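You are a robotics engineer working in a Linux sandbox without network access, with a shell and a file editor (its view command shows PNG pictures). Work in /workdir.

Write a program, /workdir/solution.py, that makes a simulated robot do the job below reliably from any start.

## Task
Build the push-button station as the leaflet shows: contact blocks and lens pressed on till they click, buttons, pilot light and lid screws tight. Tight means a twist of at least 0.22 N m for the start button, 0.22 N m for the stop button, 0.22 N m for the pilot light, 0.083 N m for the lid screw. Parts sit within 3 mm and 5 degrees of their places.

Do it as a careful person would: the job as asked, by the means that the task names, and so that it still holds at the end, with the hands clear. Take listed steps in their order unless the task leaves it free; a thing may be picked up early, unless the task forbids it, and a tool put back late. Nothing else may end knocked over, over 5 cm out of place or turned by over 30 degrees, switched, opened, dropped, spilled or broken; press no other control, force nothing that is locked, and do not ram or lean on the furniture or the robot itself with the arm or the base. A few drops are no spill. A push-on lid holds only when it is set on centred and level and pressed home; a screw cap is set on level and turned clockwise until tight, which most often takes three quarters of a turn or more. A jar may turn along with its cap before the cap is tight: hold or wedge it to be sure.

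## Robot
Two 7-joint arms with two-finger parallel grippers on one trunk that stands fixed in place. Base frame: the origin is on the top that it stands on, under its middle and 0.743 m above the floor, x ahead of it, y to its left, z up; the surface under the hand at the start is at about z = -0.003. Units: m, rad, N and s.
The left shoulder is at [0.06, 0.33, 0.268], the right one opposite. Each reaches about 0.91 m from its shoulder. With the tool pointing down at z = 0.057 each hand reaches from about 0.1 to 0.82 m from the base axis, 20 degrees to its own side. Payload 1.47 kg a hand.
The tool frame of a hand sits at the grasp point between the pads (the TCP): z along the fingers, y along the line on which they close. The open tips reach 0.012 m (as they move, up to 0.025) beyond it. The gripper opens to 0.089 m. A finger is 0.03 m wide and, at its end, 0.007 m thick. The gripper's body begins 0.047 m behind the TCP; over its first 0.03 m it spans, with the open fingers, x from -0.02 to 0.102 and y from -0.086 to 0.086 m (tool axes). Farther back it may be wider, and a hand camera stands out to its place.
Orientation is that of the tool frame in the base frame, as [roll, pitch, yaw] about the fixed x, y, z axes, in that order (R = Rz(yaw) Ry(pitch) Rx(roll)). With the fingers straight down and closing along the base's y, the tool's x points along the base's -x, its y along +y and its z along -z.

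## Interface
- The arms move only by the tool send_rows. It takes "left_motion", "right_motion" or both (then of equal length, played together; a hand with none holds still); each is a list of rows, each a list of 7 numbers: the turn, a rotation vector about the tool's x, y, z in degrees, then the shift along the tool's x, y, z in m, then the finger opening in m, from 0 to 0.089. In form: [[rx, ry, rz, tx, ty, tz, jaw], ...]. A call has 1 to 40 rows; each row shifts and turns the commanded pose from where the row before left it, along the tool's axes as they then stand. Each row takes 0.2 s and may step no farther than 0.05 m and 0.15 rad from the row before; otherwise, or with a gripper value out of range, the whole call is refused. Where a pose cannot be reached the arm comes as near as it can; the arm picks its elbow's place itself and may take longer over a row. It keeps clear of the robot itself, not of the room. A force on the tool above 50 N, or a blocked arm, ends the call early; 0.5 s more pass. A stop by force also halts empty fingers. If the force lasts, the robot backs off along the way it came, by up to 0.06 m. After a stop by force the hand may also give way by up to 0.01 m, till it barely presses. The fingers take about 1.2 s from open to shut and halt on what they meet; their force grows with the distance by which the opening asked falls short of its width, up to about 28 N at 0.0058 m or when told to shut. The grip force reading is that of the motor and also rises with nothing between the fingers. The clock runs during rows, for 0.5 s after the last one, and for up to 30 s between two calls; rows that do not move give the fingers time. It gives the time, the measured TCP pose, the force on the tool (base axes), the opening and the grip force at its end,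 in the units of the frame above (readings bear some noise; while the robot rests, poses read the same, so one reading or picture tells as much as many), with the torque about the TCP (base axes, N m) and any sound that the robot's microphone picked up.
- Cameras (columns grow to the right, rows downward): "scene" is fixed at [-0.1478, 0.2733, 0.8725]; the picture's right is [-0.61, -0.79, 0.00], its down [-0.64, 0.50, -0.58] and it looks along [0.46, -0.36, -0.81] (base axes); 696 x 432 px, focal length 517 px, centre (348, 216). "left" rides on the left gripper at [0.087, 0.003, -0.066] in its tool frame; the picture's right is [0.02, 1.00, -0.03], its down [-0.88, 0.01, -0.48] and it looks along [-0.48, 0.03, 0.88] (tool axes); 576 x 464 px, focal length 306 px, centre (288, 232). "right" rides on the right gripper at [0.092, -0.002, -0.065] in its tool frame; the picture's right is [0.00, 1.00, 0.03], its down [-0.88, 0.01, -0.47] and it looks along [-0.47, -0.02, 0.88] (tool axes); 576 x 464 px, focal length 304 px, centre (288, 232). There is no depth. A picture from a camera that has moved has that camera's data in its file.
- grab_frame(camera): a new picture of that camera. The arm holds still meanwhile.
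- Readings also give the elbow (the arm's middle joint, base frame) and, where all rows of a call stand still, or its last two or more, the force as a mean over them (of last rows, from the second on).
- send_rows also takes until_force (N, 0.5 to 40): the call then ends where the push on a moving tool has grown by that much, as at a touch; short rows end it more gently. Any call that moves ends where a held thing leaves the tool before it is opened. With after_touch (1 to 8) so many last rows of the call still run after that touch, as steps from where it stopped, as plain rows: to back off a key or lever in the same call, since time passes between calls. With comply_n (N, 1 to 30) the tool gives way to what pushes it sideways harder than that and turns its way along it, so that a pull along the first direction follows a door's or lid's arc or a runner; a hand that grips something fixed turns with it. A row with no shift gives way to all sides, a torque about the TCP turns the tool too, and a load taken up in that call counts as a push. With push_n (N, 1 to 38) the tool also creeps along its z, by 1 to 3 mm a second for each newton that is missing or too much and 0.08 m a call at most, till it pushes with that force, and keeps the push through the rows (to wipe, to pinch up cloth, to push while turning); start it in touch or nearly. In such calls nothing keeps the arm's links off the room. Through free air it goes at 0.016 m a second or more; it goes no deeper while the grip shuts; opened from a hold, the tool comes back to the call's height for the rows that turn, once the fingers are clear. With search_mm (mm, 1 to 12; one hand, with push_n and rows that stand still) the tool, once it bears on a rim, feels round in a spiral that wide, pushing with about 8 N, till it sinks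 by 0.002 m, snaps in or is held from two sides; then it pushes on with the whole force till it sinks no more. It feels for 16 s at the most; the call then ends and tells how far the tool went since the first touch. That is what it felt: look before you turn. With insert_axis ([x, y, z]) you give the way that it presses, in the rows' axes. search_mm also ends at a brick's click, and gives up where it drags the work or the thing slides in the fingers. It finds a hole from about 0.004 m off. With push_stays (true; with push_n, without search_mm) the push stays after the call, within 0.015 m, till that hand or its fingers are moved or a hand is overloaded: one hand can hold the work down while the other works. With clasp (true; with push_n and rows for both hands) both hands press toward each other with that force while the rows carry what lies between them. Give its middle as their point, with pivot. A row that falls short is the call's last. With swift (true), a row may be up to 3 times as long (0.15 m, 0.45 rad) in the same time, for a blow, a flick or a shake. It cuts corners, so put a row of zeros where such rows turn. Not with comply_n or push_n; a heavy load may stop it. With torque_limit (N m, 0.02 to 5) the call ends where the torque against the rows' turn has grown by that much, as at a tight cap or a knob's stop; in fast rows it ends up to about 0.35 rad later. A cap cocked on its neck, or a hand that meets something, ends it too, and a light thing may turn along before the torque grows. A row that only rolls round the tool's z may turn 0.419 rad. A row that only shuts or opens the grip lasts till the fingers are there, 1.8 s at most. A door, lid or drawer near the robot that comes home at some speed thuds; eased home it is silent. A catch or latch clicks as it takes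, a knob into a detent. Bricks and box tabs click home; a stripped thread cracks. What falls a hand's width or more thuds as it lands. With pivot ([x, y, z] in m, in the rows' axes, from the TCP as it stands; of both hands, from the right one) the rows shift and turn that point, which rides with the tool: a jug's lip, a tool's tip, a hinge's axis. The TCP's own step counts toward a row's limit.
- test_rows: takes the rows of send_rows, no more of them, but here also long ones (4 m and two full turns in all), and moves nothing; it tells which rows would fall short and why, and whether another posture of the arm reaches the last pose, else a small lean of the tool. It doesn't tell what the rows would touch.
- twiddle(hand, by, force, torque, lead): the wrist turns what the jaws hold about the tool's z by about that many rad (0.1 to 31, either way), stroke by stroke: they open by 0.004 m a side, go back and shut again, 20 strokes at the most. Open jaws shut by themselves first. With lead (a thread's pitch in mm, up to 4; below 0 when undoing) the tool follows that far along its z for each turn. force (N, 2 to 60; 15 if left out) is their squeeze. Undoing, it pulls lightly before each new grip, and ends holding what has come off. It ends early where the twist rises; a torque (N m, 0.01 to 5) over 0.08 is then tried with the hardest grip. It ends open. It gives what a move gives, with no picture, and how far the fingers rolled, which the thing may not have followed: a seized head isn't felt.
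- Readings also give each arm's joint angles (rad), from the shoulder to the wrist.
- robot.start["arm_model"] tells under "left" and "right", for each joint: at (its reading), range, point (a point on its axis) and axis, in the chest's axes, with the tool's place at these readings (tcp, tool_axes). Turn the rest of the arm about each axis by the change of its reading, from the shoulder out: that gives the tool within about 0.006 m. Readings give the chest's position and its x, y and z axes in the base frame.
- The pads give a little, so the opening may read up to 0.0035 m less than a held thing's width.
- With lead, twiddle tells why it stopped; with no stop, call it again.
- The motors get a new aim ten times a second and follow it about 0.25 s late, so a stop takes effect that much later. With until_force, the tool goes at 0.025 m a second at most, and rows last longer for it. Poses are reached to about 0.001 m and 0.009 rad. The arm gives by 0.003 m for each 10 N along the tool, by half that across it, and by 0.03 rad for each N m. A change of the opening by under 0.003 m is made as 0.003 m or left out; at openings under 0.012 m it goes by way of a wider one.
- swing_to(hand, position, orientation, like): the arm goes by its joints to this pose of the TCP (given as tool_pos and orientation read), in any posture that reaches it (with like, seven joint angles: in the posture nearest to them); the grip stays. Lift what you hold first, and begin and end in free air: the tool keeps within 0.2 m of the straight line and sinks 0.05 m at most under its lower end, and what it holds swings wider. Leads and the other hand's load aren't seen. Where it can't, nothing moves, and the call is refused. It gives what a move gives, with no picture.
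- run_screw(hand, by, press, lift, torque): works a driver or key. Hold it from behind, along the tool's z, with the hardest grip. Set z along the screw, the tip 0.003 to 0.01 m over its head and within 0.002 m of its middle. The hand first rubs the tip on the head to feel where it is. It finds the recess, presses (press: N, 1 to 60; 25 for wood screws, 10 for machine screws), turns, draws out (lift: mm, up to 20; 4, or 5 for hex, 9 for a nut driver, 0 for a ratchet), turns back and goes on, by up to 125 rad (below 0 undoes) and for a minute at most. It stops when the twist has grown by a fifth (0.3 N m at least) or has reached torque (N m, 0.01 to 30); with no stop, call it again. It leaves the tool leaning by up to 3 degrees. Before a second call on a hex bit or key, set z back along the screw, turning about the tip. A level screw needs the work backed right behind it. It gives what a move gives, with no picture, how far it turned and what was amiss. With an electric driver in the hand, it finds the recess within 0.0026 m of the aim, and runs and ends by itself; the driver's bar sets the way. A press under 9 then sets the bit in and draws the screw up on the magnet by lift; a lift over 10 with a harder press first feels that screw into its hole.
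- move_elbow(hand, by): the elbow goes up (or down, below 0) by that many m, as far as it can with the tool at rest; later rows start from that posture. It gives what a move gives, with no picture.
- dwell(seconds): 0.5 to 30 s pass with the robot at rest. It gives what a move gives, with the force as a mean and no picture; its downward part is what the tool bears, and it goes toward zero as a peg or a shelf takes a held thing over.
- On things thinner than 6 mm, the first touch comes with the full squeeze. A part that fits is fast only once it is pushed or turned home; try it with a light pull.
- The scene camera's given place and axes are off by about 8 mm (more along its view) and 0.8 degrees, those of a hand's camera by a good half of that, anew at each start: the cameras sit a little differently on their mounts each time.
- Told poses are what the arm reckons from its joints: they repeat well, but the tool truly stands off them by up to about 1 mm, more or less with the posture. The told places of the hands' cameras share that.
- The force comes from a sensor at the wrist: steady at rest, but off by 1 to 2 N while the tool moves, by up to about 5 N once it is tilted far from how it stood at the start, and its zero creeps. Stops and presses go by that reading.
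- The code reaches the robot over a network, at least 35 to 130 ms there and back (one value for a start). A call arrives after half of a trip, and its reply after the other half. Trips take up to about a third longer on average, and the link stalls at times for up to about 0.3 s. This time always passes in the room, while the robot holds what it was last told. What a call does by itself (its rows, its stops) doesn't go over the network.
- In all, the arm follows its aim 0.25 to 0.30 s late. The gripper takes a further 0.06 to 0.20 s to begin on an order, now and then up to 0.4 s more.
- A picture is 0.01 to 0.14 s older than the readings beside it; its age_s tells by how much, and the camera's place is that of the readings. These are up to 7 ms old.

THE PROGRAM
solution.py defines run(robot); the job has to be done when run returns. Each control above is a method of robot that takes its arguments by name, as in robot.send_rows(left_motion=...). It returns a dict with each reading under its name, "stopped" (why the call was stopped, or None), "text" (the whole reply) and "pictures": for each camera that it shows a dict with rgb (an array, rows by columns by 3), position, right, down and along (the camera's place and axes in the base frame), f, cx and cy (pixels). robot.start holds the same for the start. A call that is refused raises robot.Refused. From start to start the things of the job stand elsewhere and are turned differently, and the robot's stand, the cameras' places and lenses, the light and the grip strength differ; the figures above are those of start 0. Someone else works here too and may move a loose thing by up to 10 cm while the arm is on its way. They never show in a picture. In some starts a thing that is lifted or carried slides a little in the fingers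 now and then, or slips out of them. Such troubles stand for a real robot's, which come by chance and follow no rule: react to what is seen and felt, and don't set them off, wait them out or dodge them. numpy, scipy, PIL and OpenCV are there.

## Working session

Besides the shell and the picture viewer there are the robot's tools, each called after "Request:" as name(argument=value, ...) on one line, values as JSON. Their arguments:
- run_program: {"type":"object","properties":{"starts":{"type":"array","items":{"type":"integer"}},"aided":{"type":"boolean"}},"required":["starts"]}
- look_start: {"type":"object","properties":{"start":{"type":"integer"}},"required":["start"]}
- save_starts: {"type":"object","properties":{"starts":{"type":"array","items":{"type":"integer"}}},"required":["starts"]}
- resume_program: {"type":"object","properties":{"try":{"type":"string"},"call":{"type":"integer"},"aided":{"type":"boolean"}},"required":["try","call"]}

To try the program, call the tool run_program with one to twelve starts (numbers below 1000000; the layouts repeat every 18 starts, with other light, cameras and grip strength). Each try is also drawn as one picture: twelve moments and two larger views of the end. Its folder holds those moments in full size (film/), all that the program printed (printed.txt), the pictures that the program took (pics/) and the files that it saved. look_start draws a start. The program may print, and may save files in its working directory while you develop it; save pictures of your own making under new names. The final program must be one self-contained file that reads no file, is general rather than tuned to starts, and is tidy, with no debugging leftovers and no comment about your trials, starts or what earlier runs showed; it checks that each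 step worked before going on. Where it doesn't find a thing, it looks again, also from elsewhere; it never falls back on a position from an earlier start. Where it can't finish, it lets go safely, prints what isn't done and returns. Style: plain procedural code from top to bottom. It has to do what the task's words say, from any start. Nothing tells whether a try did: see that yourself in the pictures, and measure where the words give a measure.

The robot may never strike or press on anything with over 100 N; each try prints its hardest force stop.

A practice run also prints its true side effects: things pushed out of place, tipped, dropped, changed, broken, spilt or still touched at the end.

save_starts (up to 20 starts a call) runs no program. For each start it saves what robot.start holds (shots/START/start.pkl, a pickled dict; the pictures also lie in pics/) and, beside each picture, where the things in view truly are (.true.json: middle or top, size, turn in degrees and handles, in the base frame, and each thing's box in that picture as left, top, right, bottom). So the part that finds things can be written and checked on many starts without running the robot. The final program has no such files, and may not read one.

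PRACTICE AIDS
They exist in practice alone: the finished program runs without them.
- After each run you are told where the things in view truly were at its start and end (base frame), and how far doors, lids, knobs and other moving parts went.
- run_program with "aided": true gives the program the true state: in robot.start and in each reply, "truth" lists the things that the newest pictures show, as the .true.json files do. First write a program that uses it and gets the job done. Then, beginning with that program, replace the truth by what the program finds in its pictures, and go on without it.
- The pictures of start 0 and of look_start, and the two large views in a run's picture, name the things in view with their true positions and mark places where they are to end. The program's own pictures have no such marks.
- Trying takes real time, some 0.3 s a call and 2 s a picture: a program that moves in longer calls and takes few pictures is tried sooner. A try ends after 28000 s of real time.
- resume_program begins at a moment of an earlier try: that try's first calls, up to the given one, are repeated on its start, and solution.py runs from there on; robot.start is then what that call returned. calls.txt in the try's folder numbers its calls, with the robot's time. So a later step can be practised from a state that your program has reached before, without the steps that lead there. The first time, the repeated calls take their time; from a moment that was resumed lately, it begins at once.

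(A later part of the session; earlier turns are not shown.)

View /workdir/v/a.png

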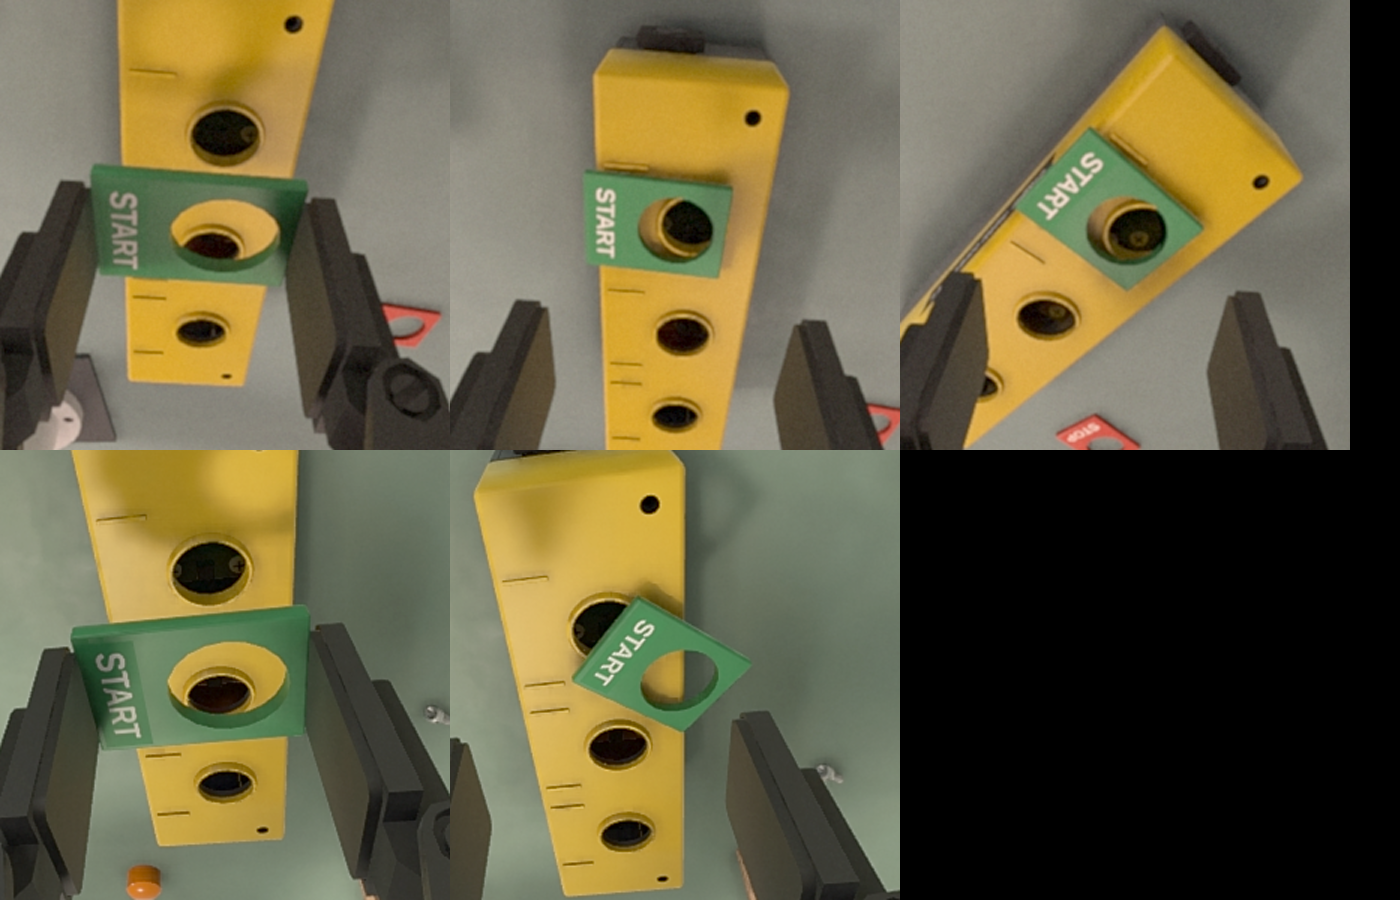

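```bash
cd /workdir && wc -l src/*.py && cat src/p7_task.py
```

```text
   223 src/p1_geom.py
   109 src/p2_parts.py
   269 src/p3_vision.py
   401 src/p4_motion.py
   518 src/p5_survey.py
   406 src/p6_handle.py
   618 src/p7_task.py
  2544 total


# ---------------------------------------------------------------- seating parts

def over_seat(part, body=None):
    """How far the part stands from its seat, in mm along the base's axes."""
    return to_body(S["base"], (body or part)["t"]) / MM - part["seat"]


def look_at_station(hand, part, goal):
    """Brings the held part to the goal and fits both it and the station afresh."""
    travel(hand, *tool_for(part, goal))
    view = snap(hand)
    fit_in_hand(hand, part, view)
    refit(S["base"], [view])


def lower_in(hand, part, yaw):
    """Sets the held part into its seat as far as a light push takes it; where it catches, it taps around."""
    rim, rest, limit = FITS[family(part["kind"])][:3]
    taps, scatter = {"grommet": (24, (0.2, 0.36)), "screw": (15, 0.5)}.get(family(part["kind"]), (9, 0.5))
    S["avoid"].append((hand, *tool_for(part, seat_pose(part, 0, yaw))))
    lookout = seat_pose(part, max(42, 60 - part["seat"][2]), yaw)
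    if part["kind"] == "lid":
        sides = [seat_pose(part, 50, yaw, (0, y)) for y in (-95, 95)]
        poses, cloud = [tool_for(part, side) for side in sides], obstacles(coarse=True)
        lookout = sides[np.argmin(postures(hand, poses)[1] - [100 * path_clearance(hand, [p], [R], cloud) for p, R in poses])]
    for k in range(taps):
        if k % 3 == 0:
            look_at_station(hand, part, lookout)
            move(hand, *tool_for(part, seat_pose(part, max(rim + 11, 26), yaw)))
        descend(hand, *tool_for(part, seat_pose(part, rest, yaw, spiral(k) * scatter)), (rim - rest + 2.5) * MM, 2.5 * MM)
        if over_seat(part)[2] < limit:
            return S["avoid"].pop()
        rise(hand, max(rim + 3 - over_seat(part)[2], 3) * MM)
    raise RuntimeError(f"the {part['kind']} did not go in")


def ease_off(hand):
    hold_still(hand, 6, push_n=float(max(1.0, 1.5 + S["unloaded"][hand][2])))


def press(hand):
    """Pushes along the fingers, harder and harder, and eases off; tells whether something clicked.
    The arm bends aside under load, so the hard pushes sway against that."""
    for force in (16, 29, 34, 38):
        if "snap" not in S["heard"]:
            aside = unit((reading(hand, "force") - S["unloaded"][hand]) * [1, 1, 0]) @ tool(hand)[1] * 0.5 * MM
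            send(hand, [[0, 0, 0, *(k * aside), S["jaw"][hand]] for k in ([1] * 8 + [-1] * 8 if force > 30 else [0] * 5)], push_n=force)
    ease_off(hand)
    return "snap" in S["heard"]


def grips_from_above(height, width, azimuths):
    """Grips along a part's axis, with the fingertips at this height on it."""
    return [{"p": EZ * (height + pad_tip(width) + MM), "R": pointing_down(azimuth), "width": width, "cost": 0}
            for azimuth in azimuths]


def reach_over(hand, part, grip, jaw):
    """Takes the empty hand over its grip on a seated part and fits the station afresh; gives the picture."""
    p, R = grip_pose(part, grip)
    travel(hand, p + 0.06 * EZ, R)
    set_jaw(hand, jaw)
    view = snap(hand)
    refit(S["base"], [view])
    p, R = grip_pose(part, grip)
    move(hand, p + 0.04 * EZ, R, until_force=7)
    return view


def press_home(part):
    """Presses a seated block or lens with the fingertips till it clicks."""
    height, width, step = (15, 0.0, 30) if part["kind"] == "lens" else (33, 0.014, 180)
    choices = grips_from_above((height + 4) * MM * S["scale"], width, range(0, 360, step))
    cost, hand, grip, _ = carries([part], [part], choices, obstacles([part]))[0]
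    need(np.isfinite(cost), f"the {part['kind']} is out of reach")
    S["heard"] = ""
    reach_over(hand, part, grip, width)
    descend(hand, *grip_pose(part, grip), beyond=8 * MM)
    clicked = press(hand)
    sunk = grip_pose(part, grip)[0][2] - tool(hand)[0][2]
    rise(hand, 0.05)
    need(clicked or sunk > 3 * MM, f"the {part['kind']} did not click")
    part["fast"] = True


def in_seat(part, body):
    """Whether the body stands as the part does in its seat."""
    limit, _, symmetry = FITS[family(part["kind"])][2:]
    off, R = over_seat(part, body), S["base"]["R"].T @ body["R"]
    askew = 0 if is_round(part["kind"]) else abs((heading(R[:, 0]) + symmetry / 2) % symmetry - symmetry / 2)
    return norm(off[:2]) < 2.5 and off[2] < limit + 0.5 and max(askew, angle_between(R[:, 2], EZ)) < 5


def sits_well(part, views):
    """Whether the views show the part in its seat."""
    others, fits = in_sight_of(part), []
    for body in (seat_pose(part, over) for over in {0, min(FITS[family(part["kind"])][1], 4)}):
        body["t"] += best_shift(body, views, lattice([EX, EY], [2 * MM] * 2, 0.5 * MM), 1.5, others)[0]
        fits.append(refine(body, views, (2 * MM, 2 * MM, MM, 0.02, 0.02, 0.03), others))
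    fit = max(fits, key=lambda fit: judge(fit, views, others))
    return judge(fit, views, others) > 0.22 and in_seat(part, fit)


def confirm_seat(hand, part):
    """Looks at the seated part from where the hand is and, in doubt, from all round."""
    part.update(seat_pose(part), seated=True)
    base, lid = S["base"], part["kind"] == "lid"
    station = {**base, "kind": "box", "shape": S["shapes"]["box"]} if lid else base
    for distance in (0.2, 0.26) if lid else (0, 0.16, 0.22):
        views = close_ups(hand, middle(part), distance) if distance else [snap(hand)]
        fit = settled(station, views, [] if lid else in_sight_of(base))
        if convincing(fit):
            base.update(t=fit["t"], R=turn(EZ, heading(fit["R"][:, 0])))
            follow_base()
            if sits_well(part, views):
                return base.update(kind=station["kind"], shape=station["shape"])
    refit(base, views)
    lose(part, "does not sit in its place")


def install(part):
    """Fetches the part and puts it into its seat."""
    look_for(part)
    kind = family(part["kind"])
    floor, symmetry = FITS[kind][3:]
    if "fast" in part and in_seat(part, part):
        return part.update(seat_pose(part), seated=True)
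    hand, yaw = fetch(part, [{**seat_pose(part, 8 * (kind == "screw"), yaw), "yaw": yaw} for yaw in range(0, 360, symmetry)], floor)
    S["heard"] = ""
    lower_in(hand, part, yaw)
    part["fast"] = press(hand) if kind in ("block", "lens") else kind not in ("button", "screw")
    let_go(hand, part, 2.5 * MM)
    if kind == "button":
        part.update(seat_pose(part), seated=True)
        roll(hand, np.degrees(-wrist_roll(hand)) - 150)
        run_down(hand, 300, 2)
        loosen(hand, 3 * MM)
    rise(hand, 0.06)
    confirm_seat(hand, part)


# ---------------------------------------------------------------- holding the station

def awkwardness(places, axis, tall):
    """How badly a station on these places, with its length along the axis, suits two hands.
    The one that has no screwdriver will hold it from its end, and that wrist needs room from its own shoulder."""
    crowding = sum(np.maximum(0.15 - tall[cell_of(places + end * axis)], 0) for end in (0.09, -0.09))
    for handle, end in itertools.product(S["handles"][:1], (0.3, -0.3)):
        wrist = places + end * axis - shoulder(other_hand(nearest_hand(handle)))
        crowding = crowding + 0.8 * np.maximum(0.23 - norm(wrist[..., :2]), 0)
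    return norm((places - 0.3 * EX)[..., :2] / [0.1, 0.08]) ** 2 + 5 * axis[0] ** 2 + 100 * crowding


def place_station():
    """Moves the station between the arms if that gives the hands clearly more room. With its lid on, it is slid."""
    base, places, closed = S["base"], lattice([EX, EY], [0.16, 0.2], 0.01) + 0.32 * EX, S["base"]["kind"] == "box"
    clear = np.ones(MAP_SIZE[::-1], np.uint8)
    clear[cell_of(S["fixtures"][S["fixtures"][:, 2] > S["table"] + 0.065])] = 0
    tall, room = cv2.distanceTransform(clear, cv2.DIST_L2, 5) * CELL, free_room(base)
    outline = np.vstack([lattice([EX, EY], [0.1, 0.03], 0.0099), lattice([EX, EY], [0.015, 0.043], 0.014)]) * S["scale"]
    now, goals = awkwardness(base["t"], base["R"][:, 0], tall), []
    for yaw in range(-90, 91, 10) if closed else range(0, 360, 10):
        R = turn(EZ, yaw + heading(base["R"][:, 0]))
        cost = awkwardness(places, R[:, 0], tall)
        for share in np.linspace(1, 0.1, 10 if closed else 1):
            swept = base["t"] + share * (places[:, None] - base["t"]) + outline @ (turn(EZ, share * yaw) @ base["R"]).T
            cost[room[cell_of(swept)].min(1) < 0.004 + 0.014 * share] = np.inf
        if cost.min() < 0.7 * now - (0.5 if closed else 1):
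            goals.append({**resting("base", R, places[cost.argmin()]), "cost": cost.min()})
    if goals and closed:
        slide_station(goals)
    elif goals:
        carry_out(base, carries([base], goals, grips("base", [floor_under(base)]), obstacles([base]))[0])


def slide_station(goals):
    """Draws the station over the table, by one of its ends, to the easiest of the goals."""
    base, cloud = S["base"], obstacles([S["base"]])
    choices = [grip for hand in HANDS for grip in braces(hand, cloud, ((-12, 13), (-22, 15)))]
    cost, hand, grip, goal = carries([base], goals, choices, cloud)[0]
    need(np.isfinite(cost) and is_clear(hand, grip_pose(base, grip), grip_pose(goal, grip), cloud), "the station cannot be slid")
    take_hold(hand, {**grip, "hand": hand})
    p, R = grip_pose(goal, grip)
    move(hand, vec(*p[:2], aim(hand)[0][2]), R, step=5 * MM, until_force=8)
    p, R = tool(hand)
    base["R"] = turn(EZ, heading(R @ grip["R"][0]))
    base["t"] = vec(*(p - base["R"] @ grip["p"])[:2], base["t"][2])
    follow_base()
    release()
    refit(base, [snap(hand)])


def arm_cloud(hand, q, jaw):
    """Points on the gripper and the forearm in this posture."""
    p, R = (value[0] for value in forward(hand, q[None])[:2])
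    halves = np.vstack([np.stack(np.meshgrid(*[np.linspace(a, b, int((b - a) / 0.015) + 2) for a, b in ends.T]), -1).reshape(-1, 3)
                        for ends in gripper_boxes(jaw)])
    balls = spine(hand, q)[:6, None] + 0.06 * unit(lattice(np.eye(3), [2] * 3, 1))
    return np.vstack([np.vstack([halves, halves * [1, -1, 1]]) @ R.T + p, balls.reshape(-1, 3)])


def braces(hand, cloud, stances=((-12, 32), (-25, 32), (-35, 37), (-45, 44), (-53, 51), (68, 40), (73, 42), (78, 45))):
    """The ways in which this hand can hold the station by one of its ends, at these leans and heights of the fingertips."""
    width, found = 58.2 * MM * S["scale"], []
    for end in (-1, 1):
        for lean, height in stances:
            R = pointing_down(90 + 90 * end * np.sign(lean), lean)
            grip = {"p": vec(86 * end, 0, height) * MM * S["scale"] - R[:, 2] * pad_tip(width), "R": R, "width": width + 0.014}
            cost = grip_costs(hand, [grip], [S["base"]], cloud)[0, 0] + abs(abs(lean) - 25) / 60
            if np.isfinite(cost):
                pose = grip_pose(S["base"], grip)
                q = postures(hand, [pose])[0][0]
                kept = bool(S["brace"]) and S["brace"]["hand"] == hand and np.allclose(S["brace"]["p"], grip["p"])
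                found.append({**grip, "hand": hand, "pose": pose, "cost": cost - 2 * kept, "kept": kept,
                              "cloud": arm_cloud(hand, q, width), "spine": spine(hand, q)[:13]})
    return found


def brace(jobs, bodies=()):
    """Holds the station, clear of the bodies, for one of the jobs: a hand and the pose from which it turns.
    Gives the job's number."""
    cloud, plans = obstacles([S["base"]], held=False), []
    around = np.vstack([cloud] + [to_world(body, body["shape"]["cloud"]) for body in bodies])
    options = {hand: braces(other_hand(hand), around) for hand in {hand for hand, _ in jobs}}
    for number, (hand, (p, R)) in enumerate(jobs):
        poses = [(p, R @ turn(EZ, angle)) for angle in (0, 45, 90)]
        qs, costs = lifting_postures(hand, poses)
        if np.isfinite(costs).all() and np.ptp(qs, axis=0).max() < 2 and min(clearance(p, R, 0.045, cloud) for p, R in poses) > 5 * MM:
            spines = [spine(hand, q) for q in qs]
            for option in options[hand]:
                room = min(min(clearance(p, R, 0.045, option["cloud"]), arm_clearance(points, option["cloud"]),
                               self_clearance(hand, points, option["spine"])) for points, (p, R) in zip(spines, poses))
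                crossed = (option["pose"][0] - p) @ unit(shoulder(hand) - shoulder(option["hand"])) > 0.03
                plans += [(costs.max() + option["cost"] + 0.045 / room + 2 * crossed, number, option)] if room > 4 * MM else []
    need(plans, "the station cannot be held")
    _, number, option = min(plans, key=lambda plan: plan[0])
    if not option["kept"]:
        take_hold(option["hand"], option)
    return number


def take_hold(hand, grip):
    release()
    p, R = grip_pose(S["base"], grip)
    S["avoid"].append((hand, p, R))
    travel(hand, p + 0.06 * EZ, R)
    set_jaw(hand, grip["width"] + 4 * MM)
    refit(S["base"], [snap(hand)])
    S["brace"], S["resting"][hand] = grip, grip["spine"]
    need(not move(hand, *grip_pose(S["base"], grip), step=0.01, until_force=8)["stopped"], "the holding hand met something")
    need(abs(set_jaw(hand, 0) - 57 * MM * S["scale"]) < 4 * MM, "the holding hand missed the station")
    S["avoid"].pop()


def release():
    """Lets go of the station and clears the holding hand away."""
    if S["brace"]:
        hand = S["brace"]["hand"]
        park(other_hand(hand))
        work_with(hand)
        S["brace"] = None
        loosen(hand, 8 * MM)
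        rise(hand, 0.06)


# ---------------------------------------------------------------- tightening

def wrist_roll(hand):
    """The last joint's angle, counted the way that tightens."""
    arm = S["arm"][hand]
    return reading(hand, "joint angles")[6] * np.sign(arm["axis"][6] @ arm["R"][:, 2])


def roll(hand, degrees, step=23.0, rest=0, **options):
    count = int(abs(degrees) // step) + 1
    p, R = aim(hand)
    S["aim"][hand] = p, R @ turn(EZ, degrees)
    jaw = S["jaw"][hand]
    return send(hand, [[0, 0, degrees / count, 0, 0, 0, jaw]] * count + [[0] * 6 + [jaw]] * rest, **options)


def run_down(hand, span, strokes):
    """Turns the button between the fingers, with a light push, till it resists; keeps hold."""
    place, start = tool(hand)[0], wrist_roll(hand)
    for stroke in range(strokes):
        if stroke:
            loosen(hand, 3 * MM)
            roll(hand, np.degrees(start - wrist_roll(hand)))
        set_jaw(hand, 0)
        move(hand, place - 3 * MM * EZ)
        stopped = roll(hand, span, 12, torque_limit=0.08)["stopped"]
        place[2] = tool(hand)[0][2]
        move(hand, place)
        if stopped:
            break


def wring(hand, torque, span):
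    """Turns on in small steps till the twist reaches the torque; gives the greatest twist felt."""
    twist = greatest = 0.0
    while greatest < torque and span > 0:
        step = 2.5 if twist > 0.6 * torque else 4.0
        roll(hand, step, rest=3)
        twist = reading(hand, "wrist_torque")[2] - S["untwisted"]
        greatest, span = max(greatest, twist), span - step
    return greatest


def plate_skew(plate, view):
    """By how many degrees a seated plate is turned about its collar."""
    others = in_sight_of(plate)
    fits = [refine(seat_pose(plate, 0, yaw), [view], (MM, MM, MM, 0.02, 0.02, 0.1), others, reaches=(4, 3, 2, 2, 1))
            for yaw in range(-18, 19, 6)]
    fit = max(fits, key=lambda fit: judge(fit, [view], others))
    return heading(fit["R"][:, 0] @ S["base"]["R"]) * (judge(fit, [view], others) > 0.27)


def square_plate(plate, skew):
    """Nudges a plate that has ridden up on a rib back between the ribs, by its front end."""
    release()
    width = 37 * MM * S["scale"]
    choices = [{**grip, "p": grip["p"] - 0.034 * EY} for grip in grips_from_above(2 * MM, width, (90, 270))]
    cost, hand, grip, _ = carries([plate], [plate], choices, obstacles([S["base"]]))[0]
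    need(np.isfinite(cost), f"the {plate['kind']} is out of reach")
    reach_over(hand, plate, grip, width + 0.012)
    descend(hand, *grip_pose(seat_pose(plate, 0, 0, (0.1 * skew, 0)), grip), beyond=0, force=2.5)
    set_jaw(hand, width)
    move(hand, *grip_pose(plate, grip))
    loosen(hand, 2 * MM)
    rise(hand, 0.06)


def tighten_button(part):
    """Turns a button tight while the other hand holds the station; its plate has to lie square first."""
    if S["in a row"] % 4 == 2:
        place_station()
    width, _, foot = grip_faces(part["kind"], EZ)[0][1:4]
    width, hands = width * MM * S["scale"], [hand for hand in HANDS for _ in range(12)]
    choices = grips_from_above(max(foot - 1, 19) * MM * S["scale"], width, range(0, 360, 30)) * 2
    number = brace([(hand, grip_pose(part, grip)) for hand, grip in zip(hands, choices)])
    hand = hands[number]
    plate = next(other for other in placed() if family(other["kind"]) == "plate" and other["seat"][0] == part["seat"][0])
    skew = plate_skew(plate, reach_over(hand, part, choices[number], width + 9 * MM))
    if abs(skew) > 3.8 and part.get("setbacks", 0) < 6:
        square_plate(plate, skew)
        raise RuntimeError(f"the {plate['kind']} lay askew")
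    need(not descend(hand, *grip_pose(part, choices[number]), beyond=0), f"the fingers did not get to the {part['kind']}")
    start = wrist_roll(hand)
    need(abs(set_jaw(hand, 0) + MM - width) < 3 * MM, f"the fingers missed the {part['kind']}")
    run_down(hand, 85, 16)
    for _ in range(3):
        loosen(hand, 3 * MM)
        roll(hand, np.degrees(start - wrist_roll(hand)))
        set_jaw(hand, 0)
        twist = wring(hand, 0.31, 80)
        roll(hand, -np.degrees(0.06 * twist))
        if twist > 0.26:
            break
    loosen(hand, 3 * MM)
    rise(hand, 0.06)
    need(twist > 0.26, f"the {part['kind']} did not get tight")
    part["fast"] = True


def spot_driver(places):
    """Looks for the screwdriver in its stand at these places, and notes the floor of its hole; tells whether it is there."""
    for place in places[:2]:
        foot = vec(*place[:2], S["table"])
        views = close_ups(nearest_hand(foot), foot + 0.15 * EZ, 0.22, (-28, -14, 0))
        stand = [{"shape": join([box(-18, 18, -18, 18, -9, 70)]), "R": np.eye(3), "t": foot}]
        upright = {**S["driver"], "R": np.eye(3), "t": foot + 7 * MM * EZ}
        upright["t"] += best_shift(upright, views, lattice([EX, EY], [0.021] * 2, 3 * MM), 4, stand)[0]
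        fits = [refine({**upright, "R": turn(EZ, yaw)}, views, LOOSE, stand, reaches=(16, 12, 8, 6, 4, 3, 2, 2))
                for yaw in range(0, 180, 45)]
        fit = max(fits, key=lambda fit: judge(fit, views, stand))
        if judge(fit, views, stand) > 0.33:
            lean = fit["R"][:, 2] * [0.068, 0.068, 0]
            S["stand"] = fit["t"] + unit(lean) * max(norm(lean) - 3 * MM, 0)
            S["handles"] = [S["stand"]]
            S["driver"].update(t=fit["t"], R=fit["R"])
            map_fixtures()
            return True
    return False


def find_driver():
    """Makes sure that the screwdriver stands in its stand, and where."""
    driver = S["driver"]
    if spot_driver(S["handles"]):
        return
    if "from" in driver:
        look_for(driver)
        stow_driver(*fetch(driver, [{"t": S["stand"], "R": turn(EZ, yaw), "yaw": yaw} for yaw in range(0, 360, 20)], 90))
    else:
        S["handles"] = handle_places(sweep(0.04))
    need(spot_driver(S["handles"]), "the screwdriver was not found")


def over_stand(hand, goal, pose):
    """The tool's pose once it has drawn the screwdriver out of the stand; it leans if the arm is too short."""
    level = np.cross(goal["t"] - shoulder(hand), EZ)
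    tip = goal["t"] + goal["R"][:, 2] * 0.082 * S["scale"]
    poses = [(tip + turn(level, lean) @ (pose[0] - goal["t"]), turn(level, lean) @ pose[1]) for lean in range(14)]
    return poses[np.argmin(postures(hand, poses)[1] + [0.15 * lean + 5 * (lean > 7) for lean in range(14)])]


def take_driver(hand):
    """Draws the screwdriver out of its stand, held from behind."""
    driver = S["driver"]
    work_with(hand)
    choices = grips_from_above(0.141 * S["scale"], 30.3 * MM * S["scale"], range(0, 360, 90))
    poses, cloud = [grip_pose(driver, grip) for grip in choices], obstacles([driver])
    costs = postures(hand, poses)[1] + [k % 2 if clearance(*pose, 0.06, cloud) > 5 * MM else np.inf for k, pose in enumerate(poses)]
    need(np.isfinite(costs.min()), "the screwdriver is out of reach")
    over = over_stand(hand, driver, poses[costs.argmin()])
    travel(hand, *over)
    set_jaw(hand, 0.06)
    move(hand, *poses[costs.argmin()], step=4 * MM, until_force=5)
    need(norm(tool(hand)[0] - poses[costs.argmin()][0]) < 5 * MM, "the fingers did not get to the screwdriver")
    grasp(hand, driver, choices[costs.argmin()])
    need(not move(hand, *over, step=0.012)["stopped"], "the screwdriver did not come free")


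def carry_driver(hand, p, R):
    """Takes the screwdriver to well above this pose of the tool, and sees how it sits in the fingers."""
    travel(hand, *raised(hand, (p, R), postures(hand, [(p, R)])[0][0], p[2] + 0.04))
    fit_in_hand(hand, S["driver"], snap(hand))


def stow_driver(hand, yaw):
    """Sets the held screwdriver upright into its stand, tapping ever farther round till it finds the hole."""
    driver = S["driver"]
    for k in range(30):
        spot = {"t": S["stand"] + vec(*spiral(driver.get("taps", 0) % 120), 0) * 1.3 * MM, "R": turn(EZ, yaw)}
        if k % 6 == 0:
            carry_driver(hand, *over_stand(hand, spot, tool_for(driver, spot)))
        p, R = tool_for(driver, spot)
        over = over_stand(hand, spot, (p, R))
        move(hand, *over)
        move(hand, p - 3 * MM * EZ, R, step=4 * MM, until_force=6)
        if norm(tool(hand)[0] - p) < 0.02:
            let_go(hand, driver, 0.012)
            driver.update(t=None, taps=0)
            return move(hand, *over, step=0.015)
        move(hand, *over, step=0.012)
        driver["taps"] = driver.get("taps", 0) + 1
    raise RuntimeError("the screwdriver did not go into its stand")


def brace_for(hand, screw):
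    """Holds the station so that this hand can work the screwdriver on the screw; gives the tool's azimuth for that."""
    driver, azimuths = S["driver"], range(0, 360, 20)
    driver["seat"] = screw["seat"] + 19.6 * EZ
    standing = seat_pose(driver)
    return azimuths[brace([(hand, (to_world(standing, 0.165 * EZ), pointing_down(azimuth))) for azimuth in azimuths], [standing])]


def tap(hand, yaw, aside):
    """Lifts the screwdriver's tip and sets it down so far beside the screw's axis; gives where it came to rest."""
    p, R = tool_for(S["driver"], seat_pose(S["driver"], 5.5, yaw, aside))
    rise(hand, p[2] - aim(hand)[0][2])
    move(hand, p, R)
    move(hand, p - 0.013 * EZ, R, step=0.8 * MM, until_force=2.5)
    return over_seat(S["driver"])


def find_recess(hand, yaw):
    """Looks at the screw and taps about on its head till the tip sinks in; gives where it rests."""
    look_at_station(hand, S["driver"], seat_pose(S["driver"], 20, yaw))
    top, misses = tap(hand, yaw, (0, -2.7))[2], 0
    while misses < 18:
        tip = tap(hand, yaw, 0.9 * spiral(misses))
        top, misses = max(top, tip[2]), (misses + 1) * (tip[2] < top + 0.7)
        if 1.3 < top - tip[2] < 3.45:
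            return tip
    raise RuntimeError("the screwdriver did not find a screw's recess")


def quarter_turns(hand, yaw, tip):
    """Turns the screw a few times, as long as the tip falls back into the recess; tells whether it got tight."""
    for _ in range(7):
        rise(hand, -4 * MM)
        if move(hand, *tool_for(S["driver"], seat_pose(S["driver"], tip[2] - 4, yaw - 90, tip[:2])), torque_limit=0.06)["stopped"]:
            rise(hand, -6 * MM)
            if wring(hand, 0.135, 36) > 0.11 and over_seat(S["driver"])[2] < -1:
                return True
        depth, tip = over_seat(S["driver"])[2], tap(hand, yaw, tip[:2])
        if not -0.8 < tip[2] - depth < 1.5:
            break
    return False


def drive(hand, screw):
    """Runs a screw in till it is tight, while the other hand holds the station."""
    driver = S["driver"]
    yaw = brace_for(hand, screw) - heading(tool_for(driver, S["base"])[1][:, 0])
    carry_driver(hand, *tool_for(driver, seat_pose(driver, 20, yaw)))
    need(norm(driver["in hand"][0]) < 0.141 * S["scale"] + 0.04, "the screwdriver slid in the fingers")
    screw["fast"] = any(quarter_turns(hand, yaw, find_recess(hand, yaw)) for _ in range(9))
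    rise(hand, 0.03)
    need(screw["fast"], "a screw did not get tight")


def tighten_screws(screws):
    """Fetches the screwdriver, drives the far screw and then the near one, and puts it back."""
    find_driver()
    if S["in a row"] % 4 == 2:
        place_station()
    hand = nearest_hand(S["driver"]["t"])
    screws = sorted((screw for screw in screws if not screw["fast"]), key=lambda screw: -norm(screw["t"] - shoulder(hand)))
    if screws:
        brace_for(hand, screws[0])
        take_driver(hand)
        for screw in screws:
            drive(hand, screw)
        stow_driver(hand, heading(S["driver"]["from"]["R"][:, 0]))
        release()
        find_driver()


# ---------------------------------------------------------------- the job

def back_off():
    """After a setback: puts back what the working hand holds and takes both hands into free air."""
    hand = S["working"]
    held = [part for part in S["parts"] if "held" in part]
    if not S["brace"] or S["brace"]["hand"] != hand:
        if not held and S["jaw"][hand] == 0:
            loosen(hand)
        move(hand, tool(hand)[0] + 0.05 * EZ * (tool(hand)[0][2] < 0.3), step=0.01)
    for part in held:
        if part is S["driver"] and part["from"]["R"][2, 2] > 0.9:
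            stow_driver(hand, heading(part["from"]["R"][:, 0]))
        else:
            put_back(hand, part)
    release()


def lay_down():
    """Lowers what a hand still holds till it touches, and lets go."""
    for part in S["parts"]:
        if "held" in part:
            hand = part.pop("held")
            move(hand, vec(*tool(hand)[0][:2], S["table"]), step=5 * MM, until_force=4)
            loosen(hand)
            rise(hand, 0.1)


def find_station():
    """Looks for the base together with all that is seated on it."""
    base, former = S["base"], dict(S["base"])
    S["shapes"][base["kind"]], base["t"] = whole_shape(base), None
    try:
        look_near(base, base["hint"])
        look_for(base)
    finally:
        base["shape"] = S["shapes"][base["kind"]] = former["shape"]
        base["t"] = former["t"] if base["t"] is None else base["t"]
    del base["hint"]
    follow_base()


def attempt(action, *arguments):
    """Tries the action; after a setback it says why, backs off and gives False."""
    try:
        if S["shaken"]:
            back_off()
        S["shaken"] = False
        if "hint" in S["base"]:
            find_station()
        for part in S["parts"]:
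            if "hint" in part:
                look_near(part, part.pop("hint"))
        action(*arguments)
    except (RuntimeError, S["robot"].Refused) as setback:
        print("Setback:", setback)
        S["shaken"] = True
    S["in a row"] = (S["in a row"] + 1) * S["shaken"]
    return not S["shaken"]


def see_to(action, parts, state):
    """Works through the parts till each has reached the state."""
    for _ in range(5):
        for part in parts:
            for _ in range(2):
                if not part.get(state) and not attempt(action, part):
                    part["setbacks"] = part.get("setbacks", 0) + 1
                    need(S["in a row"] < 14, "nothing works any more")
    need(all(part.get(state) for part in parts), "a step failed again and again")


def build():
    survey()
    for parts in S["steps"]:
        kind = family(parts[0]["kind"])
        if kind in ("block", "grommet", "lid"):
            attempt(place_station) or attempt(place_station)
        see_to(install, parts, "seated")
        if kind == "screw":
            need(any(attempt(tighten_screws, parts) for _ in range(8)), "the screwdriver's work failed again and again")
        else:
            see_to(tighten_button if kind == "button" else press_home, parts, "fast")
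        release()


def run(robot):
    begin(robot)
    try:
        build()
    except (RuntimeError, robot.Refused) as reason:
        print("Stopped:", reason)
    if not any(attempt(park, S["working"]) for _ in range(3)):
        lay_down()
    undone = [part["kind"] for part in S["parts"][1:-1] if not (part.get("seated") and part["fast"])]
    print("Not done: " + ", ".join(undone) if undone else "The station is built.")
```

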